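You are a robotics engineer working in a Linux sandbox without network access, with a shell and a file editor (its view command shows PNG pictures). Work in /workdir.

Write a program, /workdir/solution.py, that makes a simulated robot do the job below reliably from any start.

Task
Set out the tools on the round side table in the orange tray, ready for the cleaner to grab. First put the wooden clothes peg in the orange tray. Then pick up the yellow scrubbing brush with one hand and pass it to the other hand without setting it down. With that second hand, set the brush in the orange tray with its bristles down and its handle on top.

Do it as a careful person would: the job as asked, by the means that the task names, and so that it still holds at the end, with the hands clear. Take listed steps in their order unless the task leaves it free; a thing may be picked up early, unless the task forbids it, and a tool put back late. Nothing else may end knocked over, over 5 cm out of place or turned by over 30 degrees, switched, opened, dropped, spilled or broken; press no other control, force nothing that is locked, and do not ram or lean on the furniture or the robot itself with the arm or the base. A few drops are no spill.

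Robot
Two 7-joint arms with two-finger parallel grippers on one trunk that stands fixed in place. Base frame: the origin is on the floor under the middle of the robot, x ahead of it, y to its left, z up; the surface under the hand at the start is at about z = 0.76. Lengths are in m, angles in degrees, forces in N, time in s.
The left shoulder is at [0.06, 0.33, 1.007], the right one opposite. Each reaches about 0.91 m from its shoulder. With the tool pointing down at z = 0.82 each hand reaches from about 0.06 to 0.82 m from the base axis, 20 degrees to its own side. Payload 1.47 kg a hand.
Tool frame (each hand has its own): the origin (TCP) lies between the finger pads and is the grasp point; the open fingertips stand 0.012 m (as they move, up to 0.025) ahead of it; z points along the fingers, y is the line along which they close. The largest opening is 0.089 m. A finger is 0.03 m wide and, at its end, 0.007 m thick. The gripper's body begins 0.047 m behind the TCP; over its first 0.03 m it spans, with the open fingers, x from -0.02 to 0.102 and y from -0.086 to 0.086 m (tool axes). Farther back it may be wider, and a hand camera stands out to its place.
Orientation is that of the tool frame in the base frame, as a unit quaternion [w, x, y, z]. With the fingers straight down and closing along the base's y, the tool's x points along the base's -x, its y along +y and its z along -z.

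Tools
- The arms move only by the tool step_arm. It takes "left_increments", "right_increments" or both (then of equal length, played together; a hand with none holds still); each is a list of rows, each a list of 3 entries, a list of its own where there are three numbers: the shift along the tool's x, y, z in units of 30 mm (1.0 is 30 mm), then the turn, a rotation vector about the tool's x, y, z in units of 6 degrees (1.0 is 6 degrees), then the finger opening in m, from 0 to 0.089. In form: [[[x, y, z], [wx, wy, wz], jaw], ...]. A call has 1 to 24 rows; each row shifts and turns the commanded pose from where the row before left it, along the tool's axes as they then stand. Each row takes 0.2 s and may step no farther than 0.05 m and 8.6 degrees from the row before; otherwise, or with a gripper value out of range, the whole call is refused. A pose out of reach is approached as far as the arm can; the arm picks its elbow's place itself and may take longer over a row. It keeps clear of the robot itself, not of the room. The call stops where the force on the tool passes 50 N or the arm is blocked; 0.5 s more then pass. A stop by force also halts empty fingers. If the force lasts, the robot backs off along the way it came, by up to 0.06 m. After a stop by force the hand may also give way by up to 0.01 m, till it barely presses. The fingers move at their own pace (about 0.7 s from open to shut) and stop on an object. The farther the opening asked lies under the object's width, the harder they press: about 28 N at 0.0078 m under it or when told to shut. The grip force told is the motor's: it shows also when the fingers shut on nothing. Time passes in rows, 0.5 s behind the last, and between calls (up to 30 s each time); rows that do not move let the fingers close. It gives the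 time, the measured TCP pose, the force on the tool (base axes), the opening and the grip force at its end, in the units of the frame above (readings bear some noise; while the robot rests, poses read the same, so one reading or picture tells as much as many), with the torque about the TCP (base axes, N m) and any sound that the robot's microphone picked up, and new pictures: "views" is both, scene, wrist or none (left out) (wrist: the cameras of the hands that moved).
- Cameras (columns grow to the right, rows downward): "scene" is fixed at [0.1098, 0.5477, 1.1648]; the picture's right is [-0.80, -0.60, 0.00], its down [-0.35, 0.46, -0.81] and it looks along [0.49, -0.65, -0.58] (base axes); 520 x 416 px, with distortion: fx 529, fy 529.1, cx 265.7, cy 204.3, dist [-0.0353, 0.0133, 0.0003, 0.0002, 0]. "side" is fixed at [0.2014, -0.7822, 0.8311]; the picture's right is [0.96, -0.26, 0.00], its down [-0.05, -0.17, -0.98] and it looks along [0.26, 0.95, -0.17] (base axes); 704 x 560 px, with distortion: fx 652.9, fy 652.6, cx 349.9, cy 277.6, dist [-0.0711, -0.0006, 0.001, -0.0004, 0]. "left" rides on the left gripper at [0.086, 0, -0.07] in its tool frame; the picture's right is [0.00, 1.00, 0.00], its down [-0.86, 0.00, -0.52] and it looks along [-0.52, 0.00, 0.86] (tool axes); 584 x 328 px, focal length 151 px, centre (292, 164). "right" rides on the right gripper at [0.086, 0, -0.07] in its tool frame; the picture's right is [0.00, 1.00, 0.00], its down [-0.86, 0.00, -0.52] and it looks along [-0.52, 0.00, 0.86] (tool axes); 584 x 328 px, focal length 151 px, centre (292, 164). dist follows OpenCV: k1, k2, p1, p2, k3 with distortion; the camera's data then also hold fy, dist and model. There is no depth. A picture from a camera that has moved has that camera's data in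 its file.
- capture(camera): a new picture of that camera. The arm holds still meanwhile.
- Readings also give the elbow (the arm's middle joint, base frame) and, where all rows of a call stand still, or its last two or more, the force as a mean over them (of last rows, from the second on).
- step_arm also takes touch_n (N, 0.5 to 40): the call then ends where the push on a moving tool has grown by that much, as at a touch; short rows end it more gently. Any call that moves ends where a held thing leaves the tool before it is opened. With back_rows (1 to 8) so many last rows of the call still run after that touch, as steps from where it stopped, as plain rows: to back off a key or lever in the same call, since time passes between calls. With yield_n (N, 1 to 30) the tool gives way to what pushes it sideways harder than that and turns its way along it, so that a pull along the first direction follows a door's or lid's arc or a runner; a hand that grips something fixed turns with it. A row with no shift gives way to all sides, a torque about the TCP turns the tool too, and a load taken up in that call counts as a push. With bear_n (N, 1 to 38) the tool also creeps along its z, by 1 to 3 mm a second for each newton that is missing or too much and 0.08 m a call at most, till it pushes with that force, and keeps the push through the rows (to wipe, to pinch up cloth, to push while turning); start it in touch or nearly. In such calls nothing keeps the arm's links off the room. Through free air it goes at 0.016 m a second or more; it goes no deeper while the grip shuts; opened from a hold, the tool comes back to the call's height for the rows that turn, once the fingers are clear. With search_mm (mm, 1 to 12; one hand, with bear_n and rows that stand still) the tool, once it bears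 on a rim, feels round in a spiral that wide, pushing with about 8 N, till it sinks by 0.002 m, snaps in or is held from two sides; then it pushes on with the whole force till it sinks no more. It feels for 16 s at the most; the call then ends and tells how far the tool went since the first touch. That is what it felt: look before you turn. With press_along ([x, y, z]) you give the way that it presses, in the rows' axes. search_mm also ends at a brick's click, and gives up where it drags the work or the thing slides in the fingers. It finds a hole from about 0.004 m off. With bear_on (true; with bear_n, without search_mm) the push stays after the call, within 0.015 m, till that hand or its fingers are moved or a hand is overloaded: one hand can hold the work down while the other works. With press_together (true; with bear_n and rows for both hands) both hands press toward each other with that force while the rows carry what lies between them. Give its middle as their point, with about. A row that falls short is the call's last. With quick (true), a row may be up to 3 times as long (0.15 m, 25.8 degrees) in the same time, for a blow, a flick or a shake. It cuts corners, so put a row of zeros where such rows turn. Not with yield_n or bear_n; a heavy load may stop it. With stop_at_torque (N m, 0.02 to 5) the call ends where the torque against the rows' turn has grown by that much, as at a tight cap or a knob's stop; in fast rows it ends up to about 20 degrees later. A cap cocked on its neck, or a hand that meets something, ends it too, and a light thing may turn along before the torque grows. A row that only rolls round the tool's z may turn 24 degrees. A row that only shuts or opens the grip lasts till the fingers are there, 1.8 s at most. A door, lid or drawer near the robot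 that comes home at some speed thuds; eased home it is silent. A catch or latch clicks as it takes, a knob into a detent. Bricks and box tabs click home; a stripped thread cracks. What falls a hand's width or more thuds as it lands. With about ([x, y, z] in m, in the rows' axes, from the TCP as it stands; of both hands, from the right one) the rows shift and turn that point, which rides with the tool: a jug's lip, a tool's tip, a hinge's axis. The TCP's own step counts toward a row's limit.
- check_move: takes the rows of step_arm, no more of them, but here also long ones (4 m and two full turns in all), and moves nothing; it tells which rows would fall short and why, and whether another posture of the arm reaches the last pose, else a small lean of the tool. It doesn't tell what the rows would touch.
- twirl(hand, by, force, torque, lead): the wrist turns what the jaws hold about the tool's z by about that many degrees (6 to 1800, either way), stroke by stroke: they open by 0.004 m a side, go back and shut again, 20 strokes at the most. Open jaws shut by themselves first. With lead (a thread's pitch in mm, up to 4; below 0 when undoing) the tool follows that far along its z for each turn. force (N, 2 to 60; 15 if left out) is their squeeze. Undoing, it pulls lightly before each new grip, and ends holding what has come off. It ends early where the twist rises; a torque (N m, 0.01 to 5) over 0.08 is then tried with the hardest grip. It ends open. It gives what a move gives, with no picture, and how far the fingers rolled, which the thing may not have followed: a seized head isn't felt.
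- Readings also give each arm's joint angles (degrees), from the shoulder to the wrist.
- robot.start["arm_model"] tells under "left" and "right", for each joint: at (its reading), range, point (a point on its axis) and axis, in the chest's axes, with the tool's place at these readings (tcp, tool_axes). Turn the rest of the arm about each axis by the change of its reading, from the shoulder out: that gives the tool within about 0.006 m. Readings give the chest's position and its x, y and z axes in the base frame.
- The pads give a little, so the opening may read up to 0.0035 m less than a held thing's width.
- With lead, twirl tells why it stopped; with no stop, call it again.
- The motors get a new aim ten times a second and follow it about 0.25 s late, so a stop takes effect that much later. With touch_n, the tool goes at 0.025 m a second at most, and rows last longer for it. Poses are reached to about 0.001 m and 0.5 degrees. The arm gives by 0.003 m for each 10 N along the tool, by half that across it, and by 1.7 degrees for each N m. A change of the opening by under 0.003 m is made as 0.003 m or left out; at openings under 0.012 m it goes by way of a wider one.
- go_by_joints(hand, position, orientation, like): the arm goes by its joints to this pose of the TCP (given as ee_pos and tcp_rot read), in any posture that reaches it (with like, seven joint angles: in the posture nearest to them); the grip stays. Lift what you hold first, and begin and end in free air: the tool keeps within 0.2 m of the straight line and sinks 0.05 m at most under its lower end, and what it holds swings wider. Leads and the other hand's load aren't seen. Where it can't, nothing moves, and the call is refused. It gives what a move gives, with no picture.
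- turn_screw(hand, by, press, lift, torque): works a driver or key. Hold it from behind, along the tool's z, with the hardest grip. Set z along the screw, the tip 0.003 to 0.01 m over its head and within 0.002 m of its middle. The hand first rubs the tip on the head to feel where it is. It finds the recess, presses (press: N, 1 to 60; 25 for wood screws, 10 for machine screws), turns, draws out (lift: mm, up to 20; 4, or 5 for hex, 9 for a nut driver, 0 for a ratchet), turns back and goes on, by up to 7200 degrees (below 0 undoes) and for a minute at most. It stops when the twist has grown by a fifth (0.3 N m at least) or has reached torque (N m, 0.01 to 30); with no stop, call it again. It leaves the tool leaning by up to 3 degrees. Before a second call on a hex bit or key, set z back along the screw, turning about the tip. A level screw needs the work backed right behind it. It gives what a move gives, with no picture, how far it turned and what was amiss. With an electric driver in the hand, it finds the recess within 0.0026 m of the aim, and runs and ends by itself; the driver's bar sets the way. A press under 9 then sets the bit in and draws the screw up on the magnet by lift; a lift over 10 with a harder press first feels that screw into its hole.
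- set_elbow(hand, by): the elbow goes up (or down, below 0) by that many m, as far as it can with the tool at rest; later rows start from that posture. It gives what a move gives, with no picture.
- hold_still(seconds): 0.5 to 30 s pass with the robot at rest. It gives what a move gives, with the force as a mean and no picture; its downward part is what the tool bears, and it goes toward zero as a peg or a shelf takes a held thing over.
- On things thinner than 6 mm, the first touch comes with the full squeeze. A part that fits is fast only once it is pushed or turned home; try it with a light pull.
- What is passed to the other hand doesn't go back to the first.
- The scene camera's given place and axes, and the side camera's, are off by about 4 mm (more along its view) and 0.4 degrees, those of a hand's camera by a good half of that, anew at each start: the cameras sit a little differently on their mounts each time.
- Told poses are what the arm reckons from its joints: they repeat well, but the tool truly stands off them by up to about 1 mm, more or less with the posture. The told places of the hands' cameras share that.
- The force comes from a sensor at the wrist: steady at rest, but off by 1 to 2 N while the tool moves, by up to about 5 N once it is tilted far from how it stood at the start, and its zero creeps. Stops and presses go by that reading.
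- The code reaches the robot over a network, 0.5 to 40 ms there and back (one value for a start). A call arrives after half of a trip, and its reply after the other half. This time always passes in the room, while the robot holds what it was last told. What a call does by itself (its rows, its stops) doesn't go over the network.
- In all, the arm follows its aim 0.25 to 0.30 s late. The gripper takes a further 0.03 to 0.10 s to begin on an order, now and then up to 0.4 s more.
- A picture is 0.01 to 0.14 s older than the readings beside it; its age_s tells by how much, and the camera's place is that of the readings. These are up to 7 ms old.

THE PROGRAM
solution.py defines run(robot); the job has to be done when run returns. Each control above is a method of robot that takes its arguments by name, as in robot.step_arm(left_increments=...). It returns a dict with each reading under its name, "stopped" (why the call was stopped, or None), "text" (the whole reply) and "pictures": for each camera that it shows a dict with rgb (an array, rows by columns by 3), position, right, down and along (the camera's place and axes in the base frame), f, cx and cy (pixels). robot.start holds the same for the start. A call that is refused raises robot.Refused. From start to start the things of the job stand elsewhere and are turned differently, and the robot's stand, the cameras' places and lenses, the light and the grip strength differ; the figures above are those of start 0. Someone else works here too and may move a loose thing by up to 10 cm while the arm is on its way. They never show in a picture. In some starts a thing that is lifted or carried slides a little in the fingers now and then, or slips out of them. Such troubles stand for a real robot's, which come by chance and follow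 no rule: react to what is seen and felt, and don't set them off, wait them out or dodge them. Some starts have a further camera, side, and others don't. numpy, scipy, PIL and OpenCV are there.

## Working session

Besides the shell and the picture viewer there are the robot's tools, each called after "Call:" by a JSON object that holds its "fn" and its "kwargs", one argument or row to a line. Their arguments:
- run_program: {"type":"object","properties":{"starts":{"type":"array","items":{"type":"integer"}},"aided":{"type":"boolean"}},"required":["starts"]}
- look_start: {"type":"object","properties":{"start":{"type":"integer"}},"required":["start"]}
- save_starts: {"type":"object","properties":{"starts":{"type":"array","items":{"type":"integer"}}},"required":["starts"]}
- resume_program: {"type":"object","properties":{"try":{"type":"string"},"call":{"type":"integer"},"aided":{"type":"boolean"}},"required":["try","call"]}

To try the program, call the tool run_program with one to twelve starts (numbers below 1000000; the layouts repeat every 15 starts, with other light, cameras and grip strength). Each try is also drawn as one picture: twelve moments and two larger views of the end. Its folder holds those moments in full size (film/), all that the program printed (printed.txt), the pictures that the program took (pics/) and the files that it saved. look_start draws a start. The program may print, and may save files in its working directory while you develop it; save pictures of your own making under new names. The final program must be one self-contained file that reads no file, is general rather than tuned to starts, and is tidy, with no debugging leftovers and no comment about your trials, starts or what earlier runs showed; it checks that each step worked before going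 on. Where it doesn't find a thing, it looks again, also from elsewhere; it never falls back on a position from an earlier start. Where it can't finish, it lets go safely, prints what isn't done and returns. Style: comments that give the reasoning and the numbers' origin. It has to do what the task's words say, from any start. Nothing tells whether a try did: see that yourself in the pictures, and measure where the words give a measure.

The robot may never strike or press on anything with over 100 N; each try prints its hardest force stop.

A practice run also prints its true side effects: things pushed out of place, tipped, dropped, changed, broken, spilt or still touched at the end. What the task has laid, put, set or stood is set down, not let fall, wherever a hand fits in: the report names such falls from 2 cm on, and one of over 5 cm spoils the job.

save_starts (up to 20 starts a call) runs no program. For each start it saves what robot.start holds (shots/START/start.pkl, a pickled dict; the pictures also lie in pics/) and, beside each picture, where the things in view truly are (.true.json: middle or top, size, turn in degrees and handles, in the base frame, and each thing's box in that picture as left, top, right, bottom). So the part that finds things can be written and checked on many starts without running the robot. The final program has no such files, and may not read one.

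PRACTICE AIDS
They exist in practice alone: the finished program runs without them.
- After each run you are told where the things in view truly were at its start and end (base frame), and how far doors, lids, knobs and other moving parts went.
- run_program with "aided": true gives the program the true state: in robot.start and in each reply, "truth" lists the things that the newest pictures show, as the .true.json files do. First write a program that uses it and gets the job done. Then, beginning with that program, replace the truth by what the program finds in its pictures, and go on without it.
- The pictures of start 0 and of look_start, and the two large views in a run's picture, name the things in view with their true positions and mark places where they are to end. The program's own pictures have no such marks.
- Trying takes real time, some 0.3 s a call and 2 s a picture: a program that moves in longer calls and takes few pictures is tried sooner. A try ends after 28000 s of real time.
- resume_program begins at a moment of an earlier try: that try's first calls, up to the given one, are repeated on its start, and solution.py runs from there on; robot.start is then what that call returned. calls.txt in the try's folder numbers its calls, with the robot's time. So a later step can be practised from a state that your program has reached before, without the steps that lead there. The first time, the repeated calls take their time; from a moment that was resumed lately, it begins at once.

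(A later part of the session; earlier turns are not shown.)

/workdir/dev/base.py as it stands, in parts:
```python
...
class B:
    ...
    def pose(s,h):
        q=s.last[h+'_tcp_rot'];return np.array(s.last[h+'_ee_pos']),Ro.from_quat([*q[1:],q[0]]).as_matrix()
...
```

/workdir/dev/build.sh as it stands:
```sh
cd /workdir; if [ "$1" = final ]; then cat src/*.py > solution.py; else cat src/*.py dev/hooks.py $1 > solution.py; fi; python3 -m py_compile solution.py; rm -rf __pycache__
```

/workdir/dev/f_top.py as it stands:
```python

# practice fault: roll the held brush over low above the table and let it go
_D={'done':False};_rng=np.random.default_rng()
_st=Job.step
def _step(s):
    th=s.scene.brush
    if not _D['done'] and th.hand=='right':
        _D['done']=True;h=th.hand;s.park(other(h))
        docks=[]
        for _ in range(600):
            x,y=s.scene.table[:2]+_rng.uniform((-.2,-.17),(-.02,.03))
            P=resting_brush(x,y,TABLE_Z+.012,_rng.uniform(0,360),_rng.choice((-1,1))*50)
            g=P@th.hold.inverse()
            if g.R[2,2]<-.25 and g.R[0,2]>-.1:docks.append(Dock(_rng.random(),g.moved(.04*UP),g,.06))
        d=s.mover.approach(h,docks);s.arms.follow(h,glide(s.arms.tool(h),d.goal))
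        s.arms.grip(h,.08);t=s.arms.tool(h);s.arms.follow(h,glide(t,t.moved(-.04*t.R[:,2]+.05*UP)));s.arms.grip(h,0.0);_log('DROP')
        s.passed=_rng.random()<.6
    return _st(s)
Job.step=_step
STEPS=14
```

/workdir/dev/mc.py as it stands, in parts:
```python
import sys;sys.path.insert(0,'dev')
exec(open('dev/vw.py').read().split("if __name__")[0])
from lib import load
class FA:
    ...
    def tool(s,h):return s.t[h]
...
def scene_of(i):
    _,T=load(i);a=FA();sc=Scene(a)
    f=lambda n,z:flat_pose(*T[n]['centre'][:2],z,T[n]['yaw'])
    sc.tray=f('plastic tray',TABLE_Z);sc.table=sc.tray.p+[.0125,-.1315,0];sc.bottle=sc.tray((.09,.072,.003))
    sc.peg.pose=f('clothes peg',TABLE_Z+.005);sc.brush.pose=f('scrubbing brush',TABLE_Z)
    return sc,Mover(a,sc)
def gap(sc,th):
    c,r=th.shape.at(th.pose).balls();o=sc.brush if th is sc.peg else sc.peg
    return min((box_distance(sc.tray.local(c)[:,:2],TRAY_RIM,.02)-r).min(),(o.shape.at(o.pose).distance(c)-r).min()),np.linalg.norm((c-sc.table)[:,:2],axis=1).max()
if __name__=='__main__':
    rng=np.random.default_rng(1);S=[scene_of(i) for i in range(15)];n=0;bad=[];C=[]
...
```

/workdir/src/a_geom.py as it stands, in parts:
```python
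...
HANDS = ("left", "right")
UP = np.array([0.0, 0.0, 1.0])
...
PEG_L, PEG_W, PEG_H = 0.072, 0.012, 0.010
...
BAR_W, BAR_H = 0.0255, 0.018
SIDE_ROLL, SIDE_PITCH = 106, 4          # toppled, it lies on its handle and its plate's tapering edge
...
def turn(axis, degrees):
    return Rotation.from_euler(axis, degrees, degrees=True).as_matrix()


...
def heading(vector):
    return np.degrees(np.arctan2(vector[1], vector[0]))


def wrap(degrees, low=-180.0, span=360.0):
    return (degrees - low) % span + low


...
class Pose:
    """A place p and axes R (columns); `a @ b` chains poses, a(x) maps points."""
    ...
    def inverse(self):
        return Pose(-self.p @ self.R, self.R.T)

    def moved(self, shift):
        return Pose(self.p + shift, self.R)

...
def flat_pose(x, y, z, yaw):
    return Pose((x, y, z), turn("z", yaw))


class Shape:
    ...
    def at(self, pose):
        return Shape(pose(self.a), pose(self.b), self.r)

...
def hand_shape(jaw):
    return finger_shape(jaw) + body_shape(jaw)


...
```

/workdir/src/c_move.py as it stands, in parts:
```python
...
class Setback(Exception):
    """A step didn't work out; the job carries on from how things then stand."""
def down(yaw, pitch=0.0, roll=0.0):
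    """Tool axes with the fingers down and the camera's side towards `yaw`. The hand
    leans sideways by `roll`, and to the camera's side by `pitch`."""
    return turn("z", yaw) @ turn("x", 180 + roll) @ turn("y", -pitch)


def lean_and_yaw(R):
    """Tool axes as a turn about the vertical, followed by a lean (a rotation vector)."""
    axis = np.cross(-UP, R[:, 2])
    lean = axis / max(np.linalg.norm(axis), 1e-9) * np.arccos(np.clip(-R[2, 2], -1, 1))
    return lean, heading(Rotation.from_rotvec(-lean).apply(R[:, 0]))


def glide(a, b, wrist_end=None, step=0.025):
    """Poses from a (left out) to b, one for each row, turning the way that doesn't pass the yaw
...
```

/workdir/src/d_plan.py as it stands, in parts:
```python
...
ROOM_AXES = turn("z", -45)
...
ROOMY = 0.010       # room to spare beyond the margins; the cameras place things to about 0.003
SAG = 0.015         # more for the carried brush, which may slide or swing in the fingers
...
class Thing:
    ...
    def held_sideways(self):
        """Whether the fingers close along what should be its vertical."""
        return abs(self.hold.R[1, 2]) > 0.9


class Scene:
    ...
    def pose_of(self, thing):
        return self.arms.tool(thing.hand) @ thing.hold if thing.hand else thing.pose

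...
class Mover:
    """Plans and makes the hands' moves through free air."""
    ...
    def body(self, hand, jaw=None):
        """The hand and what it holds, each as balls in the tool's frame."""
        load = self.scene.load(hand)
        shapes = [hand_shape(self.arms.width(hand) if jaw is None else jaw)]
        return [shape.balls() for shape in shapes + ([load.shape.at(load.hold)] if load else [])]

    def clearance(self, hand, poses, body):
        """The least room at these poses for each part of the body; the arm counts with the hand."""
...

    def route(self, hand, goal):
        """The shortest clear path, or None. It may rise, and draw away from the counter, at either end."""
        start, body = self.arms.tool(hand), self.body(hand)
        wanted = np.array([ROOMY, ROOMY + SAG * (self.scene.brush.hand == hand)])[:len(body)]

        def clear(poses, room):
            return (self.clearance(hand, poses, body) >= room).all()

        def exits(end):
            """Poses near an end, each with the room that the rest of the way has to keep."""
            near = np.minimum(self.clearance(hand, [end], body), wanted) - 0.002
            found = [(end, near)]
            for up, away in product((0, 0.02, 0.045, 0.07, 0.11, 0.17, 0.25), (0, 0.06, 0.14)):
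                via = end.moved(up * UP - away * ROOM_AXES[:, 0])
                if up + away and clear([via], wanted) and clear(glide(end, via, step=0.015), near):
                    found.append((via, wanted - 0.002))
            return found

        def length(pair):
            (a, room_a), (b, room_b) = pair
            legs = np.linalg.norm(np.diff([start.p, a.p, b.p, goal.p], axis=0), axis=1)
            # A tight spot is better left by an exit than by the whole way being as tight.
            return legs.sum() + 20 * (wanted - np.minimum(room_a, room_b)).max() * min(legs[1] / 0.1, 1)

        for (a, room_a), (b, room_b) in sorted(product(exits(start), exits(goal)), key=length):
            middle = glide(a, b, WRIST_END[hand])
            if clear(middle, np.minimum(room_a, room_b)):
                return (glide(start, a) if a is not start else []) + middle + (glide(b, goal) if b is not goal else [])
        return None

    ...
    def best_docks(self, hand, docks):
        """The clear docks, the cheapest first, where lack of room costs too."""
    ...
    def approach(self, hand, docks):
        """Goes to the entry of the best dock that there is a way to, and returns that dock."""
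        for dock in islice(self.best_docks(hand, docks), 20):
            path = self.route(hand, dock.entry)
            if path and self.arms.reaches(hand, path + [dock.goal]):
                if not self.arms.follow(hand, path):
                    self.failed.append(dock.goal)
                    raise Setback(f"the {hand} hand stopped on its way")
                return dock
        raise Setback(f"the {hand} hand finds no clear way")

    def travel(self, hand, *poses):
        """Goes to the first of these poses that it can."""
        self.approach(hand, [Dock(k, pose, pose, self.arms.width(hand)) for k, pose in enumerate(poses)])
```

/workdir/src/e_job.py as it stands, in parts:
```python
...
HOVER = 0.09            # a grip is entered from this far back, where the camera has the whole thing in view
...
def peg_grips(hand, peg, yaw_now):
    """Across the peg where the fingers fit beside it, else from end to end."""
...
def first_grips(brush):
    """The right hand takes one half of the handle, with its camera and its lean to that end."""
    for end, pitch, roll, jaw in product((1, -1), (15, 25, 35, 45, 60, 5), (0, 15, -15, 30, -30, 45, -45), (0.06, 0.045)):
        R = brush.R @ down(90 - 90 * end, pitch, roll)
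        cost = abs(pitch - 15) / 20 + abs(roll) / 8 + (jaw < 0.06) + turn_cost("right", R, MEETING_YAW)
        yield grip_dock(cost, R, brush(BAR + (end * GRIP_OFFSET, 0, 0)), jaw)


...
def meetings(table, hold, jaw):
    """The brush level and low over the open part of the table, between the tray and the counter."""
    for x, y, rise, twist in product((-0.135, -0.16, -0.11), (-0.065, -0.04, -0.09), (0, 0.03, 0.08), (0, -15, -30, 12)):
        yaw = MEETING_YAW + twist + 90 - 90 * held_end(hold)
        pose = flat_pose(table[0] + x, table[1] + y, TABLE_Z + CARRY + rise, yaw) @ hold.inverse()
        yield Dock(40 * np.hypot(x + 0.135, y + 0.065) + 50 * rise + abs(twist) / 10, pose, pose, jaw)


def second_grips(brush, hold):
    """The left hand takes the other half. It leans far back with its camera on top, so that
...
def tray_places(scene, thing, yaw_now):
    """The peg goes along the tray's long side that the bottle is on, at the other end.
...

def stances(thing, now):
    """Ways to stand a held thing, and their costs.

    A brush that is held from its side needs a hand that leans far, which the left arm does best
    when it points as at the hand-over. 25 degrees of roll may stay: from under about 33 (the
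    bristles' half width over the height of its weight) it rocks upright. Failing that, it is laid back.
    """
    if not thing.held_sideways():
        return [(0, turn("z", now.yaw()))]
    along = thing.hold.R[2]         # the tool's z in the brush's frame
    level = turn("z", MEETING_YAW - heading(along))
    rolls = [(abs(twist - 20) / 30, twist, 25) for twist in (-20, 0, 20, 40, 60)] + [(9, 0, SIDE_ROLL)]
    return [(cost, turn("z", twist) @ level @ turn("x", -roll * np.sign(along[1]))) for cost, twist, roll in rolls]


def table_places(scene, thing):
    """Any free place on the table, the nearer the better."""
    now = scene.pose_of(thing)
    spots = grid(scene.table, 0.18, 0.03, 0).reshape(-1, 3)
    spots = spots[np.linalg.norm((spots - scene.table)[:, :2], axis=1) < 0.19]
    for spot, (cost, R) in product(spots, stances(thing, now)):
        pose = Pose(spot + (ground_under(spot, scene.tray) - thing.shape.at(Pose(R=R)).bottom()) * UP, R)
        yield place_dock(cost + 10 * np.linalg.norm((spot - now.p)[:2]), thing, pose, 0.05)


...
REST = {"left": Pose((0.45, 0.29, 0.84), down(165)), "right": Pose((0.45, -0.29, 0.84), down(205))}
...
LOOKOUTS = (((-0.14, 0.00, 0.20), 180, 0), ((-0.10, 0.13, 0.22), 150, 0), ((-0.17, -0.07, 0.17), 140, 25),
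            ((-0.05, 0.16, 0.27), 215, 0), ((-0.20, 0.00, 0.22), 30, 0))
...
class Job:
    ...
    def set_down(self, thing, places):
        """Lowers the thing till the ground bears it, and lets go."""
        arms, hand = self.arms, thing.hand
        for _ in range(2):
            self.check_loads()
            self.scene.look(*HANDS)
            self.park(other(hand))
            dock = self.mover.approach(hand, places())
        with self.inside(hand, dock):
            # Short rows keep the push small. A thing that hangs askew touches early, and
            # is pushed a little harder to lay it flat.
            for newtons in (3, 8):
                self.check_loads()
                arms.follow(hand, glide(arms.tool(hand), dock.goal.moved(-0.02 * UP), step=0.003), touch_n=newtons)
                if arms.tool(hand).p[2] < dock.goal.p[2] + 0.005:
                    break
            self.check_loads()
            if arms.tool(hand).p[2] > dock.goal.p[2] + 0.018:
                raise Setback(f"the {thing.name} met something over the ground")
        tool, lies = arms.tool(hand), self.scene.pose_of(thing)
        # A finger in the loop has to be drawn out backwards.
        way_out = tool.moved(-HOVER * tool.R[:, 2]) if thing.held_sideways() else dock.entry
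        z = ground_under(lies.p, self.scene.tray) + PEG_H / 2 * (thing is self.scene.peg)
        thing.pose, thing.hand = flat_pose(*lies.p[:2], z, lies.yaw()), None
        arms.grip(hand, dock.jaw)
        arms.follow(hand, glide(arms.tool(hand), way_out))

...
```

View /workdir/runs/018_start147/film.png

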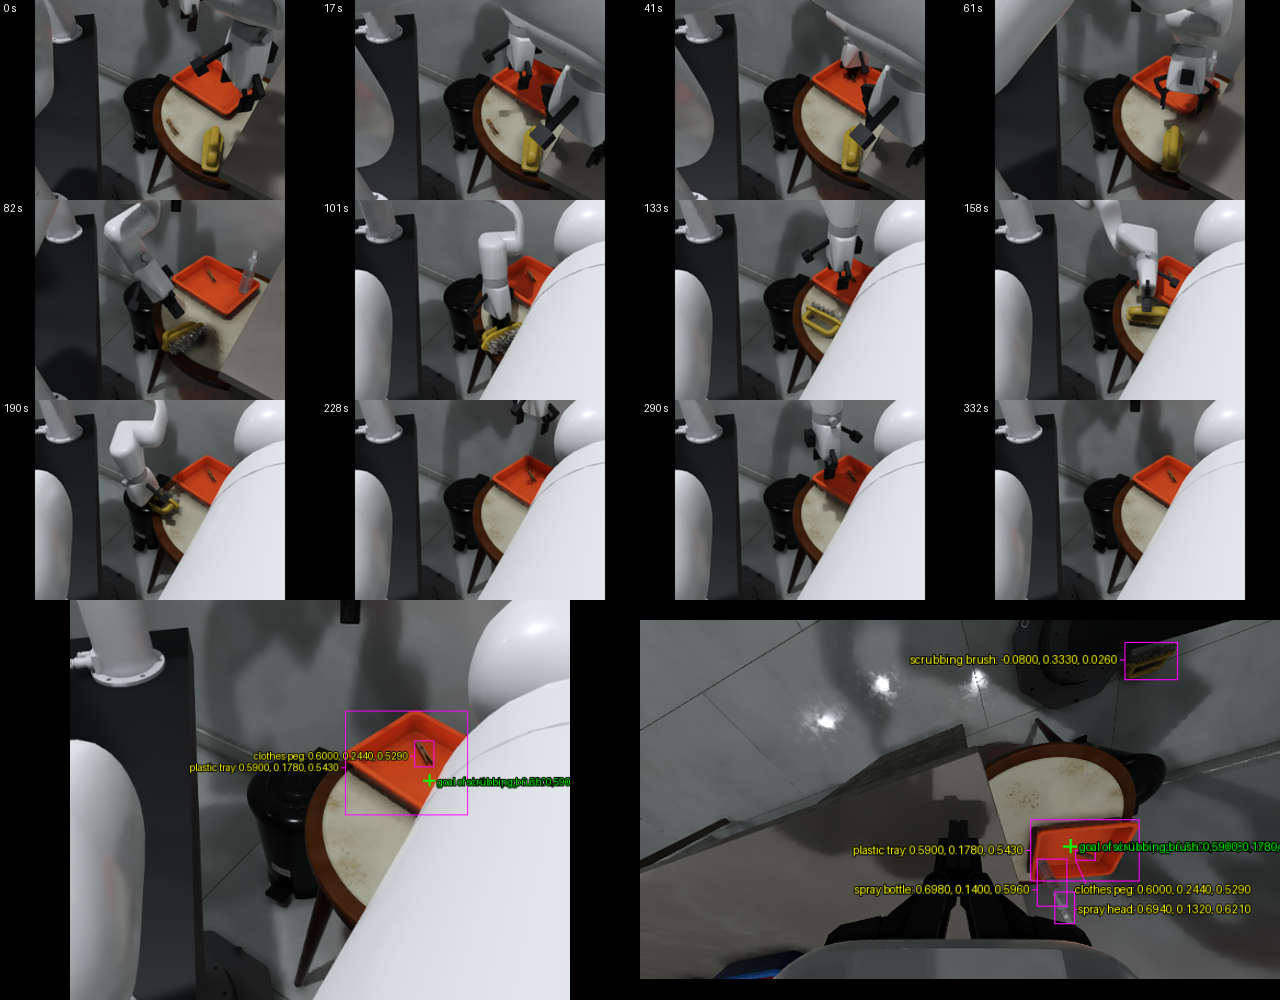

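```bash
cd /workdir && grep -n "" runs/018_start144/log.txt | sed -n '58,135p' | grep -v "find_tray\|find_peg\|view" | cut -c1-200 | head -60
```

```text
58:  40.0   #38 l 10 [450, 290, 841] y165 l0 w 88.7 F [1, 0, 0] [-96, 13, 101, 142, -20, 42, -174] e 1.29 
59:  40.0   dock l c0.0 [450, 290, 840] y165 l0 jaw 0.089 room 136 cpu0.1
60:  43.2   #40 r 12 [460, -24, 721] y180 l0 w 88.7 F [0, 0, 0] [-11, 46, 50, 117, -53, 43, -107] e 1.19 
61:  43.2   dock r c0.0 [460, -24, 721] y180 l0 jaw 0.089 room 106 cpu0.1
64:  43.2     refit_brush lr err[-2, -2, 0] y-1 t0/0 m0.81
65:  43.2     find_brush lr err[-2, -2, 0] y-0 t0/0 m0.77
68:  46.2   #44 r 5 [457, -106, 684] y152 l15 w 88.7 F [0, 0, 0] [-2, 36, 31, 129, -76, 30, -59] e 1.22 
69:  46.2   dock r c0.5 [478, -116, 596] y152 l15 jaw 0.06 room 15 cpu0.2
71:  46.2     refit_brush r err[-4, 1, 0] y-0 t0/0 m1.00
72:  47.2   #47 r 1 [455, -102, 682] y153 l15 w 88.7 F [0, 0, 0] [-2, 37, 32, 128, -76, 31, -59] e 1.22 
73:  47.2   dock r c0.5 [475, -113, 596] y153 l15 jaw 0.06 room 15 cpu0.1
74:  48.1   #48 r 1 [455, -102, 682] y153 l15 w 60.0 F [0, 0, 0] [-2, 37, 32, 128, -76, 31, -59] e 1.22 
75:  50.6   #49 r 10 [467, -109, 634] y153 l15 w 60.0 F [0, -1, 0] [1, 45, 26, 123, -84, 29, -54] e 1.18 
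77:  50.6     refit_brush r err[-4, 0, 0] y0 t0/0 m1.00
78:  52.8   #51 r 8 [474, -112, 597] y153 l15 w 60.0 F [0, 0, 0] [2, 52, 24, 118, -89, 29, -51] e 1.15 
80:  52.8     refit_brush r err[-3, 0, 0] y0 t0/0 m1.00
81:  53.9   #53 r 1 [474, -113, 596] y153 l15 w 25.5 F [0, 0, 0] [2, 52, 24, 118, -89, 29, -51] e 1.15 
82:  54.8   #54 r 1 [474, -113, 608] y153 l15 w 25.5 F [0, 0, -1] [1, 50, 25, 119, -88, 29, -52] e 1.16 
83:  59.4   #56 r 19 [564, -101, 641] y58 l52 w 25.5 F [0, -1, -2] [26, 57, 16, 100, -88, 63, 50] e 1.12 
84:  59.4   dock r c0.0 [564, -102, 600] y57 l51 jaw 0.06 room 20 cpu0.2
85:  60.3   #57 r 2 [565, -102, 601] y57 l51 w 25.5 F [0, 0, -1] [28, 64, 14, 96, -89, 62, 52] e 1.09 
86:  61.5   #58 r 1 [565, -103, 600] y57 l51 w 80.0 F [0, -1, 0] [28, 64, 14, 96, -89, 62, 52] e 1.09 
87:  62.9   #59 r 4 [542, -80, 675] y57 l51 w 80.0 F [0, -1, 0] [28, 52, 18, 104, -83, 66, 49] e 1.15 
88:  64.3   #60 r 1 [542, -81, 675] y57 l51 w 0.0 F [0, -1, 0] [28, 52, 18, 104, -83, 66, 49] e 1.15 
89:  64.3 DROP
90:  64.3 pick right brush
91:  69.7   #62 r 24 [460, -23, 721] y180 l0 w 0.0 F [0, 0, 0] [-14, 49, 53, 116, -57, 46, -105] e 1.18 
92:  69.7   dock r c0.0 [460, -24, 721] y180 l0 jaw 0.0 room 131 cpu0.1
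93:  71.0   #63 r 1 [460, -23, 721] y180 l0 w 88.7 F [0, 0, 0] [-14, 49, 53, 116, -57, 46, -105] e 1.18 
96:  71.0     find_brush lr err[-2, -3, 0] y1 t0/0 m0.77
99:  77.9   #67 r 23 [592, -83, 667] y61 l39 w 88.7 F [0, 0, 0] [24, 60, 17, 83, -61, 66, 14] e 1.11 
100:  77.9   dock r c6.2 [616, -134, 596] y61 l38 jaw 0.045 room 0 cpu0.4
102:  77.9     refit_brush r err[1, 3, 0] y0 t0/0 m0.99
103:  79.0   #70 r 1 [596, -78, 666] y60 l38 w 88.7 F [0, -1, 0] [25, 61, 17, 81, -60, 66, 14] e 1.11 
104:  79.0   dock r c6.2 [619, -127, 596] y60 l38 jaw 0.045 room 1 cpu0.3
105:  80.1   #71 r 1 [596, -77, 667] y60 l38 w 45.2 F [0, -1, 0] [25, 61, 17, 81, -60, 66, 14] e 1.11 
106:  82.7   #72 r 10 [609, -106, 628] y60 l38 w 45.2 F [0, -1, 0] [23, 65, 15, 80, -62, 62, 14] e 1.08 
108:  82.7     refit_brush r err[1, 3, 0] y-0 t0/0 m1.00
109:  84.8   #74 r 8 [619, -127, 596] y60 l38 w 45.2 F [0, -1, 0] [21, 70, 14, 77, -65, 60, 15] e 1.06 
111:  84.8     refit_brush r err[2, 4, 0] y-1 t0/0 m0.38
112:  85.8   #76 r 1 [619, -127, 596] y60 l39 w 25.5 F [0, -1, 1] [21, 70, 14, 77, -66, 60, 15] e 1.06 
113:  86.7   #77 r 1 [618, -127, 608] y61 l39 w 25.5 F [0, -1, -1] [21, 68, 14, 79, -65, 60, 14] e 1.07 
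114:  86.7 pass_brush
117:  86.7     find_held_brush lr err[1, 3, 1] y-0 t2/0 m0.55 was err[4, 1, 0] y1 t0/0
120:  86.7 SETBACK the right hand finds no clear way
121:  86.7 pass_brush
124:  86.7     find_held_brush lr err[1, 2, 0] y-1 t2/1 m0.62 was err[4, 1, 0] y1 t0/1
127:  86.7 SETBACK the right hand finds no clear way
128:  86.7 pass_brush
131:  86.7     find_held_brush lr err[1, 3, 1] y-1 t2/1 m0.60 was err[1, 2, 0] y-1 t2/1
134:  86.7 SETBACK the right hand finds no clear way
135:  86.7 pass_brush
```

```bash
cd /workdir && export OMP_NUM_THREADS=1 && cat > dev/mc2.py <<'EOF'
import sys,time;sys.path.insert(0,'dev')
exec(open('dev/mc.py').read().rsplit("if __name__",1)[0])
class FB(FA):
    def __init__(s):s.t=dict(REST);s.jaw={h:.089 for h in HANDS}
    def width(s,h):return s.jaw[h]
    def shape(s,h):return hand_shape(s.jaw[h]).at(s.t[h])
    def reaches(s,h,p):return True
    def follow(s,h,p,**k):s.t[h]=p[-1];return True
def sim(i,which,pose):
    sc,m=scene_of(i);a=sc.arms=m.arms=FB();sc.things[which].pose=pose;stage=['']
    yaw=lambda h:lean_and_yaw(a.t[h].R)[1]
    def pick(h,th,docks,w):
        stage[0]='look'+th.name;m.travel(h,Pose(sc.table+LOOKOUTS[0][0],down(180)),Pose(sc.table+LOOKOUTS[0][0]+.08*UP,down(180)))
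        stage[0]='grip'+th.name;d=m.approach(h,docks);a.jaw[h]=w;th.hand,th.hold,th.width=h,d.goal.inverse()@th.pose,w;a.t[h]=d.goal.moved(LIFT*UP)
    def put(th):
        h=th.hand;stage[0]='place'+th.name;d=m.approach(h,tray_places(sc,th,yaw(h)));th.pose=d.goal@th.hold;th.hand=None;a.jaw[h]=d.jaw
        stage[0]='park';m.travel(h,REST[h]);a.jaw[h]=.089
    try:
        early=next(m.best_docks('left',peg_grips('left',sc.peg.pose,180)),None) is None
        if early:pick('right',sc.brush,first_grips(sc.brush.pose),BAR_W);stage[0]='parkb';m.travel('right',REST['right'])
        pick('left',sc.peg,peg_grips('left',sc.peg.pose,180),PEG_W);put(sc.peg)
        b=sc.brush
        if not early:pick('right',b,first_grips(b.pose),BAR_W)
        stage[0]='meet';m.approach('right',meetings(sc.table,b.hold,b.width));a.jaw['left']=.06
        stage[0]='second';d=m.approach('left',second_grips(sc.pose_of(b),b.hold));b.hold=d.goal.inverse()@sc.pose_of(b);b.hand='left';a.t['left']=d.goal;a.jaw['left']=BAR_W;a.jaw['right']=.06
        t=a.t['right'];stage[0]='leave';m.travel('right',t.moved(-HOVER*t.R[:,2]),t.moved(HOVER*UP));m.travel('right',REST['right']);put(b)
    except Setback:return stage[0]+('(early)' if early else '')
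    return 'early ok' if early else 'ok'
LIFT=globals().get('LIFT',.012)
if __name__=='__main__':
    from collections import Counter
    rng=np.random.default_rng(int(sys.argv[2]) if len(sys.argv)>2 else 1);S=[scene_of(i) for i in range(15)];n=0;C=Counter()
    while n<int(sys.argv[1]):
        i=rng.integers(15);sc,m=S[i];w=rng.integers(2);th=sc.things[w];old=th.pose;a=rng.uniform(0,6.28)
        th.pose=P=old.moved(rng.uniform(.05,.1)*np.array([np.cos(a),np.sin(a),0]));g,r=gap(sc,th);th.pose=old
        if g>.003 and r<.265:
            n+=1;t=time.time();res=sim(i,w,P);C[res]+=1
            if 'ok' not in res or time.time()-t>8:print(n,i,th.name,res,(((P.p-sc.table)@ROOM_AXES)[:2]*1e3).round(),f"y{wrap(P.yaw()+45,-90,180):.0f} gap{g*1e3:.0f} {time.time()-t:.0f}s",flush=True)
    print(C)
EOF
timeout 560 python3 dev/mc2.py 200
```

```text
5 13 peg parkb(early) [-148.  -43.] y9 gap3 0s
9 9 peg parkb(early) [-84. -57.] y4 gap6 1s
36 2 peg parkb(early) [ -63. -138.] y6 gap8 0s
48 13 peg parkb(early) [-43. -68.] y9 gap6 1s
52 13 peg parkb(early) [ -30. -136.] y9 gap6 1s
70 4 brush parkb(early) [ -90. -145.] y64 gap7 0s
98 8 peg parkb(early) [-171.  -37.] y-7 gap10 0s
102 8 peg parkb(early) [-151.  -41.] y-7 gap10 0s
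103 14 peg parkb(early) [-26. -90.] y66 gap5 0s
111 2 brush parkb(early) [  43. -159.] y0 gap7 0s
129 13 peg parkb(early) [ -34. -138.] y9 gap4 0s
130 9 peg parkb(early) [-66. -64.] y4 gap9 0s
149 5 brush parkb(early) [ -50. -135.] y-8 gap5 1s
166 2 peg parkb(early) [  71. -109.] y6 gap29 1s
174 10 peg parkb(early) [ -67. -123.] y56 gap7 1s
185 14 peg parkb(early) [-18. -95.] y66 gap6 1s
190 8 peg parkb(early) [-152.  -38.] y-7 gap8 0s
Counter({'ok': 183, 'parkb(early)': 17})
```

```bash
cd /workdir && export OMP_NUM_THREADS=1 && python3 - <<'EOF'
p='dev/mc2.py';s=open(p).read()
s=s.replace("stage[0]='parkb';m.travel('right',REST['right'])","stage[0]='parkb';m.travel('right',REST['right'],REST['right'].moved((-.06,0,.06)))")
s=s.replace("g,r=gap(sc,th);th.pose=old","g,r=gap(sc,th)\n        if len(sys.argv)>3:th.pose=P=flat_pose(*(sc.table[:2]+rng.uniform(-.27,.27,2)),P.p[2],rng.uniform(0,360));g,r=gap(sc,th);g=g if ((P.p-sc.table)@ROOM_AXES)[0]<.11 and ((P.p-sc.table)@ROOM_AXES)[1]<.1 else -1\n        th.pose=old")
open(p,'w').write(s)
EOF
timeout 280 python3 dev/mc2.py 300; timeout 290 python3 dev/mc2.py 150 2 any
```

```text
5 13 peg grippeg(early) [-148.  -43.] y9 gap3 1s
9 9 peg grippeg(early) [-84. -57.] y4 gap6 1s
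6 8 peg placepeg [-55. -90.] y-55 gap11 5s
11 9 brush meet [89. 44.] y-83 gap15 8s
27 1 brush meet [110. -75.] y-31 gap24 10s
28 10 peg grippeg(early) [106.  53.] y-64 gap50 1s
32 3 peg grippeg(early) [70. 11.] y80 gap42 1s
36 10 peg grippeg(early) [41.  3.] y-79 gap5 1s
65 1 peg grippeg(early) [90. 29.] y-46 gap33 1s
69 6 peg grippeg(early) [75. 78.] y-78 gap21 1s
71 9 peg placepeg [ 49. -62.] y-55 gap13 5s
85 13 peg grippeg(early) [76. 82.] y-87 gap26 1s
86 9 peg grippeg(early) [99. 83.] y72 gap52 1s
90 4 peg grippeg(early) [ 72. -14.] y-33 gap22 1s
92 12 peg grippeg(early) [84. 32.] y-49 gap27 2s
95 7 brush meet [ 64. -68.] y-86 gap16 7s
102 4 brush meet [ 76. -95.] y-73 gap27 10s
105 6 peg grippeg(early) [55. 15.] y79 gap26 1s
```

```bash
cd /workdir && export OMP_NUM_THREADS=1 && cat > dev/t.py <<'EOF'
import sys;sys.path.insert(0,'dev')
exec(open('dev/mc2.py').read().rsplit("if __name__",1)[0])
CASES=[(8,0,-55,-90,-55),(9,1,89,44,-83),(1,1,110,-75,-31),(9,0,49,-62,-55),(7,1,64,-68,-86),(4,1,76,-95,-73)]
_r=Mover.route
def route(s,h,g):
    r=_r(s,h,g)
    if r is None and not seen:
        seen.append(1);st=s.arms.tool(h);b=s.body(h);l,y=lean_and_yaw(st.R)
        print('  no route',h,'jaw',s.arms.width(h),'lean',np.degrees(np.linalg.norm(l)).round(),'back dir',(-st.R[:,2]@ROOM_AXES).round(2),'room',(s.clearance(h,[st],b)*1e3).round(),'goal',(s.clearance(h,[g],b)*1e3).round())
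        for n,d in dict(up=UP,u=-ROOM_AXES[:,0],v=-ROOM_AXES[:,1],back=-st.R[:,2]).items():print('    ',n,[tuple((s.clearance(h,[st.moved(k*d)],b)*1e3).round().astype(int).tolist()) for k in(.015,.03,.045,.06,.09,.14)])
    return r
Mover.route=route
for i,w,u,v,y in CASES:
  for f in (0,180):
    sc,_=scene_of(i);p=sc.table+ROOM_AXES@(u/1e3,v/1e3,0);seen=[]
    r=sim(i,w,flat_pose(p[0],p[1],sc.things[w].pose.p[2],y-45+f));print(i,w,r)
    if 'ok' not in r:break
EOF
python3 dev/t.py
```

```text
  no route left jaw 0.012 lean 10.0 back dir [-0.1   0.14  0.98] room [10.  8.] goal [26. 29.]
     up [(12, 6), (21, 13), (29, 23), (30, 26), (43, 37), (74, 76)]
     u [(9, 5), (7, 4), (6, 3), (4, 2), (1, -1), (13, 3)]
     v [(-4, -1), (-11, -7), (-17, -9), (-19, -9), (-15, -9), (21, 13)]
     back [(14, 7), (23, 15), (28, 18), (37, 28), (51, 44), (87, 82)]
8 0 placepeg
  no route right jaw 0.0255 lean 45.0 back dir [-0.69 -0.17  0.7 ] room [12. 11.] goal [101.  20.]
     up [(12, 13), (1, 16), (-13, 17), (-23, 12), (-24, 5), (-23, -27)]
     u [(19, -4), (19, -14), (17, -22), (11, -22), (9, -23), (31, -14)]
     v [(12, 14), (12, 17), (12, 20), (12, 23), (12, 29), (12, 40)]
     back [(22, 3), (17, -4), (13, -3), (16, -4), (35, -12), (60, -14)]
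9 1 meet
  no route right jaw 0.0255 lean 35.0 back dir [-0.49  0.3   0.82] room [ 6. 24.] goal [36. 23.]
     up [(-1, 26), (-5, 15), (-5, 0), (-5, -15), (-16, -38), (-24, -49)]
     u [(20, 12), (32, -1), (35, -14), (24, -19), (12, -22), (12, -18)]
     v [(6, 32), (6, 40), (6, 45), (6, 45), (6, 45), (6, 0)]
     back [(6, 17), (10, 15), (17, 9), (24, 2), (31, 0), (41, 2)]
1 1 meet
  no route left jaw 0.012 lean 20.0 back dir [-0.2   0.28  0.94] room [12.  7.] goal [35. 28.]
     up [(17, 5), (17, 12), (16, 18), (13, 21), (8, 38), (-4, 46)]
     u [(1, 0), (-6, -12), (-13, -19), (-17, -18), (-14, -12), (-5, -2)]
     v [(0, -3), (-12, -8), (-12, -9), (-14, -9), (-19, -9), (-2, 10)]
     back [(12, 8), (12, 6), (15, 9), (14, 21), (10, 49), (23, 67)]
9 0 placepeg
  no route right jaw 0.0255 lean 30.0 back dir [-0.49 -0.12  0.86] room [19. 13.] goal [96. 20.]
     up [(12, 15), (3, 17), (-8, 24), (-18, 34), (-16, 24), (-15, -1)]
     u [(33, -2), (37, -14), (28, -21), (23, -22), (22, -21), (31, -22)]
     v [(19, 16), (19, 19), (19, 23), (19, 30), (19, 49), (19, 27)]
     back [(20, 8), (16, 3), (10, 6), (10, 17), (24, 43), (55, 68)]
7 1 meet
  no route right jaw 0.0255 lean 30.0 back dir [-0.5  -0.06  0.86] room [21. 16.] goal [20. 31.]
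     up [(15, 18), (4, 23), (-7, 23), (-18, 18), (-15, 8), (-16, -22)]
     u [(36, 2), (26, -12), (16, -16), (11, -22), (10, -22), (16, -20)]
     v [(21, 21), (21, 29), (21, 39), (21, 41), (21, 16), (21, -1)]
     back [(22, 11), (17, 9), (12, 9), (12, 18), (27, 43), (54, 49)]
4 1 meet
```

```bash
cd /workdir && export OMP_NUM_THREADS=1 && python3 - <<'EOF'
p='src/d_plan.py';s=open(p).read()
s=s.replace('''    def route(self, hand, goal):
        """The shortest clear path, or None. It may rise, and draw away from the counter, at either end."""
        start, body = self.arms.tool(hand), self.body(hand)
        wanted = np.array([ROOMY, ROOMY + SAG * (self.scene.brush.hand == hand)])[:len(body)]
''','''    def route(self, hand, goal, share):
        """The shortest path that keeps this share of the usual room, or None.

        At either end it may rise, draw away from the counter or go along it, away from the tray.
        """
        start, body = self.arms.tool(hand), self.body(hand)
        wanted = share * np.array([ROOMY, ROOMY + SAG * (self.scene.brush.hand == hand)])[:len(body)]
''')
s=s.replace('''            for up, away in product((0, 0.02, 0.045, 0.07, 0.11, 0.17, 0.25), (0, 0.06, 0.14)):
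                via = end.moved(up * UP - away * ROOM_AXES[:, 0])
                if up + away and clear([via], wanted) and clear(glide(end, via, step=0.015), near):
''','''            for (x, y), z in product(((0, 0), (-0.06, 0), (-0.14, 0), (0, -0.09)),
                                     (0, 0.02, 0.045, 0.07, 0.11, 0.17, 0.25)):
                via = end.moved(ROOM_AXES @ (x, y, z))
                if (x or y or z) and clear([via], wanted) and clear(glide(end, via, step=0.015), near):
''')
s=s.replace('''        for dock in islice(self.best_docks(hand, docks), 20):
            path = self.route(hand, dock.entry)
            if path and self.arms.reaches(hand, path + [dock.goal]):
                if not self.arms.follow(hand, path):
                    self.failed.append(dock.goal)
                    raise Setback(f"the {hand} hand stopped on its way")
                return dock
''','''        docks = list(docks)
        for share in (1, 0.3):
            for dock in islice(self.best_docks(hand, docks), 16):
                path = self.route(hand, dock.entry, share)
                if path and self.arms.reaches(hand, path + [dock.goal]):
                    if not self.arms.follow(hand, path):
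                        self.failed.append(dock.goal)
                        raise Setback(f"the {hand} hand stopped on its way")
                    return dock
''')
open(p,'w').write(s)
p='src/e_job.py';s=open(p).read()
a=s.index('def stances');b=s.index('def table_places')
s=s[:a]+'''def stances(thing, now):
    """Ways to stand a held thing, and their costs.

    A brush that is held from its side needs a nearly flat hand, which the left arm manages when
    it points 45 to 105 degrees to the right. Some roll may stay: from under about 33 degrees (the
    bristles' half width over the height of its weight) it rocks upright. Failing that, it is laid back.
    """
    if not thing.held_sideways():
        return [(0, turn("z", now.yaw()))]
    along = thing.hold.R[2]         # the tool's z in the brush's frame
    ways = [(abs(way + 75) / 40, way, 15) for way in range(-105, -44, 15)] + [(9, -75, SIDE_ROLL)]
    return [(cost, turn("z", way - heading(along)) @ turn("x", -roll * np.sign(along[1]))) for cost, way, roll in ways]


'''+s[b:]
s=s.replace('''        # A finger in the loop has to be drawn out backwards.
        way_out = tool.moved(-HOVER * tool.R[:, 2]) if thing.held_sideways() else dock.entry
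''','''        way_out = glide(tool, dock.entry)
        if thing.held_sideways():
            # The finger in the loop would hook the handle as that rocks towards it: it ducks, and leaves level.
            low = tool.moved(-0.006 * UP)
            way_out = [low, low, *glide(low, low.moved(-0.07 * tool.R[:, 2] * (1, 1, 0) + 0.07 * lean))]
''')
s=s.replace('''            low = tool.moved(-0.006 * UP)
            way_out = [low, low, *glide(low, low.moved(-0.07 * tool.R[:, 2] * (1, 1, 0) + 0.07 * lean))]
''','''            low = tool.moved(-0.006 * UP)
            way_out = [low, low, *glide(low, low.moved(-0.07 * tool.R[:, 2] * (1, 1, 0)), step=0.012)]
''')
s=s.replace("        arms.follow(hand, glide(arms.tool(hand), way_out))","        arms.follow(hand, way_out)")
open(p,'w').write(s)
EOF
sed -i 's/def route(s,h,g):/def route(s,h,g,k):/;s/_r(s,h,g)/_r(s,h,g,k)/;s/if r is None and not seen/if 0/' dev/t.py; time python3 dev/t.py
```

```text
8 0 ok
8 0 ok
9 1 ok
9 1 ok
1 1 ok
1 1 ok
9 0 ok
9 0 ok
7 1 ok
7 1 ok
4 1 ok
4 1 ok
real	1m34.052s
user	1m27.394s
sys	0m6.619s
```

```bash
cd /workdir && sed -i 's/_rng.choice((-1,1))\*50/_rng.choice((-1,1))*56/' dev/f_top.py && sh dev/build.sh dev/f_top.py && cat > dev/ev2.sh <<'EOF'
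# short account of what happened after the practice drop
for d in runs/$1*; do echo "== $d $(tail -1 $d/printed.txt)"; grep -A900 DROP $d/log.txt | grep -E "SETBACK|^ *[0-9.]+ (pick|set_down|pass_brush|put_in_tray)|find_brush|check|stopped" | grep -v "as much as" | sed -E 's/ +/ /g; s/err\[/[/; s/hand would fall short.*\(row [0-9]+:/CHK/; s/; short.*//' | cut -c1-${2:-70} | uniq | head -${3:-16} | tr '\n' '|'; echo; done
EOF
```

```text
(no output)
```

Call:
{"fn": "run_program", "kwargs": {
  "starts": [147,145,148,149,150],
  "aided": true
}}

```text
start 147: the program ran to its end; ended at 182 s after 137 calls; force stops 0; side effects: none; picture: runs/019_start147/film.png
truly, at the start (base frame, m): clothes peg middle [0.382, 0.019, 0.526], turned 103.0 degrees; orange tray top [0.588, 0.176, 0.524], turned -57.0 degrees; scrubbing brush middle [0.479, -0.107, 0.563], turned 65.0 degrees; plastic tray middle [0.588, 0.176, 0.543], turned -57.0 degrees; spray head middle [0.693, 0.132, 0.621], turned 62.0 degrees; clear spray bottle trigger middle [0.685, 0.116, 0.675], turned to -0.0 degrees (shut 0.0, open 20.0); spray bottle middle [0.697, 0.139, 0.596], turned 62.0 degrees; round side table middle [0.601, 0.044, 0.261], turned -45.0 degrees; floor bin lid middle [0.372, 0.416, 0.331], turned to -0.0 degrees (shut 0.0, open 98.0)
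truly, at the end (base frame, m): clothes peg middle [0.598, 0.243, 0.529], turned 92.0 degrees; orange tray top [0.588, 0.176, 0.524], turned -57.0 degrees; scrubbing brush middle [0.567, 0.161, 0.566], turned 124.0 degrees; spray head middle [0.693, 0.132, 0.621], turned 62.0 degrees; clear spray bottle trigger middle [0.685, 0.116, 0.675], turned to -0.0 degrees (shut 0.0, open 20.0); plastic tray middle [0.588, 0.176, 0.543], turned -57.0 degrees; spray bottle middle [0.697, 0.139, 0.596], turned 62.0 degrees
truly, parts that move: clear spray bottle trigger turns from 0 (shut) to 20 (open) degrees: -0 at the start, -0 to -0 on the way, -0 at the end; floor bin lid turns from 0 (shut) to 98 (open) degrees: -0 at the start, -0 to -0 on the way, -0 at the end
Setback: the brush slipped out.
Done.

start 145: the program ran to its end; ended at 212 s after 184 calls; force stops 0; side effects: spray tipped; spray was pushed out of place; scrubbing brush was let fall 3 cm into its place; picture: runs/019_start145/film.png
truly, at the start (base frame, m): clothes peg middle [0.394, -0.046, 0.526], turned -169.0 degrees; orange tray top [0.594, 0.099, 0.524], turned -57.0 degrees; scrubbing brush middle [0.488, -0.123, 0.563], turned 173.0 degrees; plastic tray middle [0.594, 0.099, 0.543], turned -57.0 degrees; clear spray bottle trigger middle [0.69, 0.04, 0.675], turned to -0.0 degrees (shut 0.0, open 20.0); spray head middle [0.699, 0.055, 0.621], turned 62.0 degrees; spray bottle middle [0.703, 0.063, 0.596], turned 62.0 degrees; round side table middle [0.607, -0.032, 0.261], turned -45.0 degrees; floor bin lid middle [0.372, 0.346, 0.331], turned to -0.0 degrees (shut 0.0, open 98.0)
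truly, at the end (base frame, m): clothes peg middle [0.66, 0.188, 0.529], turned 154.0 degrees; orange tray top [0.612, 0.132, 0.524], turned -70.0 degrees; scrubbing brush middle [0.426, 0.053, 0.547], turned -147.0 degrees; plastic tray middle [0.612, 0.132, 0.543], turned -70.0 degrees
truly, parts that move: clear spray bottle trigger turns from 0 (shut) to 20 (open) degrees: -0 at the start, -0 to -0 on the way, -0 at the end; floor bin lid turns from 0 (shut) to 98 (open) degrees: -0 at the start, -0 to -0 on the way, -0 at the end
Setback: the brush has moved.
Setback: the brush slipped out.
Setback: the left hand stopped on its way.
Setback: the brush met something over the ground.
Setback: the brush met something over the ground.
Setback: the brush met something over the ground.
Setback: the left hand stopped on its way.
Setback: the brush slipped out.
Not done: the brush isn't in the tray.

start 148: the program ran to its end; ended at 185 s after 156 calls; force stops 0; side effects: none; picture: runs/019_start148/film.png
truly, at the start (base frame, m): clothes peg middle [0.515, -0.01, 0.526], turned 144.0 degrees; orange tray top [0.631, 0.133, 0.524], turned -57.0 degrees; scrubbing brush middle [0.515, -0.118, 0.563], turned -45.0 degrees; spray head middle [0.736, 0.089, 0.621], turned 62.0 degrees; clear spray bottle trigger middle [0.727, 0.074, 0.675], turned to -0.0 degrees (shut 0.0, open 20.0); plastic tray middle [0.631, 0.133, 0.543], turned -57.0 degrees; spray bottle middle [0.74, 0.097, 0.596], turned 62.0 degrees; round side table middle [0.643, 0.002, 0.261], turned -45.0 degrees
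truly, at the end (base frame, m): clothes peg middle [0.654, 0.194, 0.529], turned 153.0 degrees; orange tray top [0.631, 0.133, 0.524], turned -57.0 degrees; scrubbing brush middle [0.606, 0.12, 0.566], turned -58.0 degrees; spray head middle [0.736, 0.089, 0.621], turned 62.0 degrees; plastic tray middle [0.631, 0.133, 0.543], turned -57.0 degrees; clear spray bottle trigger middle [0.727, 0.074, 0.675], turned to -0.0 degrees (shut 0.0, open 20.0); spray bottle middle [0.74, 0.097, 0.596], turned 62.0 degrees
truly, parts that move: clear spray bottle trigger turns from 0 (shut) to 20 (open) degrees: -0 at the start, -0 to -0 on the way, -0 at the end; floor bin lid turns from 0 (shut) to 98 (open) degrees: -0 at the start, -0 to -0 on the way, -0 at the end
Setback: the brush slipped out.
Done.

start 149: the program ran to its end; ended at 222 s after 177 calls; force stops 0; side effects: none; picture: runs/019_start149/film.png
truly, at the start (base frame, m): clothes peg middle [0.47, -0.068, 0.526], turned -159.0 degrees; orange tray top [0.629, 0.135, 0.524], turned -57.0 degrees; scrubbing brush middle [0.551, -0.137, 0.563], turned -113.0 degrees; spray head middle [0.734, 0.091, 0.621], turned 62.0 degrees; clear spray bottle trigger middle [0.726, 0.075, 0.675], turned to -0.0 degrees (shut 0.0, open 20.0); plastic tray middle [0.629, 0.135, 0.543], turned -57.0 degrees; spray bottle middle [0.738, 0.098, 0.596], turned 62.0 degrees; round side table middle [0.642, 0.003, 0.261], turned -45.0 degrees
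truly, at the end (base frame, m): clothes peg middle [0.641, 0.193, 0.529], turned -53.0 degrees; orange tray top [0.629, 0.135, 0.524], turned -57.0 degrees; scrubbing brush middle [0.604, 0.12, 0.566], turned -57.0 degrees; spray head middle [0.734, 0.091, 0.621], turned 62.0 degrees; plastic tray middle [0.629, 0.135, 0.543], turned -57.0 degrees; clear spray bottle trigger middle [0.726, 0.075, 0.675], turned to -0.0 degrees (shut 0.0, open 20.0); spray bottle middle [0.738, 0.098, 0.596], turned 62.0 degrees
truly, parts that move: clear spray bottle trigger turns from 0 (shut) to 20 (open) degrees: -0 at the start, -0 to -0 on the way, -0 at the end; floor bin lid turns from 0 (shut) to 98 (open) degrees: -0 at the start, -0 to -0 on the way, -0 at the end
Setback: the peg has moved.
Setback: the brush slipped out.
Done.

start 150: the program ran to its end; ended at 229 s after 177 calls; force stops 0; side effects: spray was pushed out of place; spray is still touched; spray/cap is still touched; spray trigger is still touched; picture: runs/019_start150/film.png
truly, at the start (base frame, m): clothes peg middle [0.372, -0.044, 0.526], turned -107.0 degrees; orange tray top [0.59, 0.103, 0.524], turned -57.0 degrees; scrubbing brush middle [0.519, -0.139, 0.563], turned 158.0 degrees; spray head middle [0.695, 0.06, 0.621], turned 62.0 degrees; clear spray bottle trigger middle [0.686, 0.044, 0.675], turned to -0.0 degrees (shut 0.0, open 20.0); plastic tray middle [0.59, 0.103, 0.543], turned -57.0 degrees; spray bottle middle [0.699, 0.067, 0.596], turned 62.0 degrees; round side table middle [0.602, -0.028, 0.261], turned -45.0 degrees
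truly, at the end (base frame, m): clothes peg middle [0.475, 0.132, 0.529], turned -58.0 degrees; orange tray top [0.578, 0.126, 0.524], turned -58.0 degrees; scrubbing brush middle [0.51, -0.159, 0.563], turned -164.0 degrees; spray bottle middle [0.399, 0.323, 0.871], turned -72.0 degrees; spray head middle [0.392, 0.32, 0.896], turned -72.0 degrees; clear spray bottle trigger middle [0.378, 0.311, 0.95], turned to -0.0 degrees (shut 0.0, open 20.0); plastic tray middle [0.578, 0.126, 0.543], turned -58.0 degrees
truly, parts that move: clear spray bottle trigger turns from 0 (shut) to 20 (open) degrees: -0 at the start, -0 to -0 on the way, -0 at the end; floor bin lid turns from 0 (shut) to 98 (open) degrees: -0 at the start, -0 to -0 on the way, -0 at the end
Setback: the peg has moved.
Setback: the brush slipped out.
Setback: the brush has moved.
Setback: the brush has moved.
Setback: the brush has moved.
Setback: the brush has moved.
Setback: the brush has moved.
Setback: the brush has moved.
Setback: the brush has moved.
Not done: the brush isn't in the tray.
```

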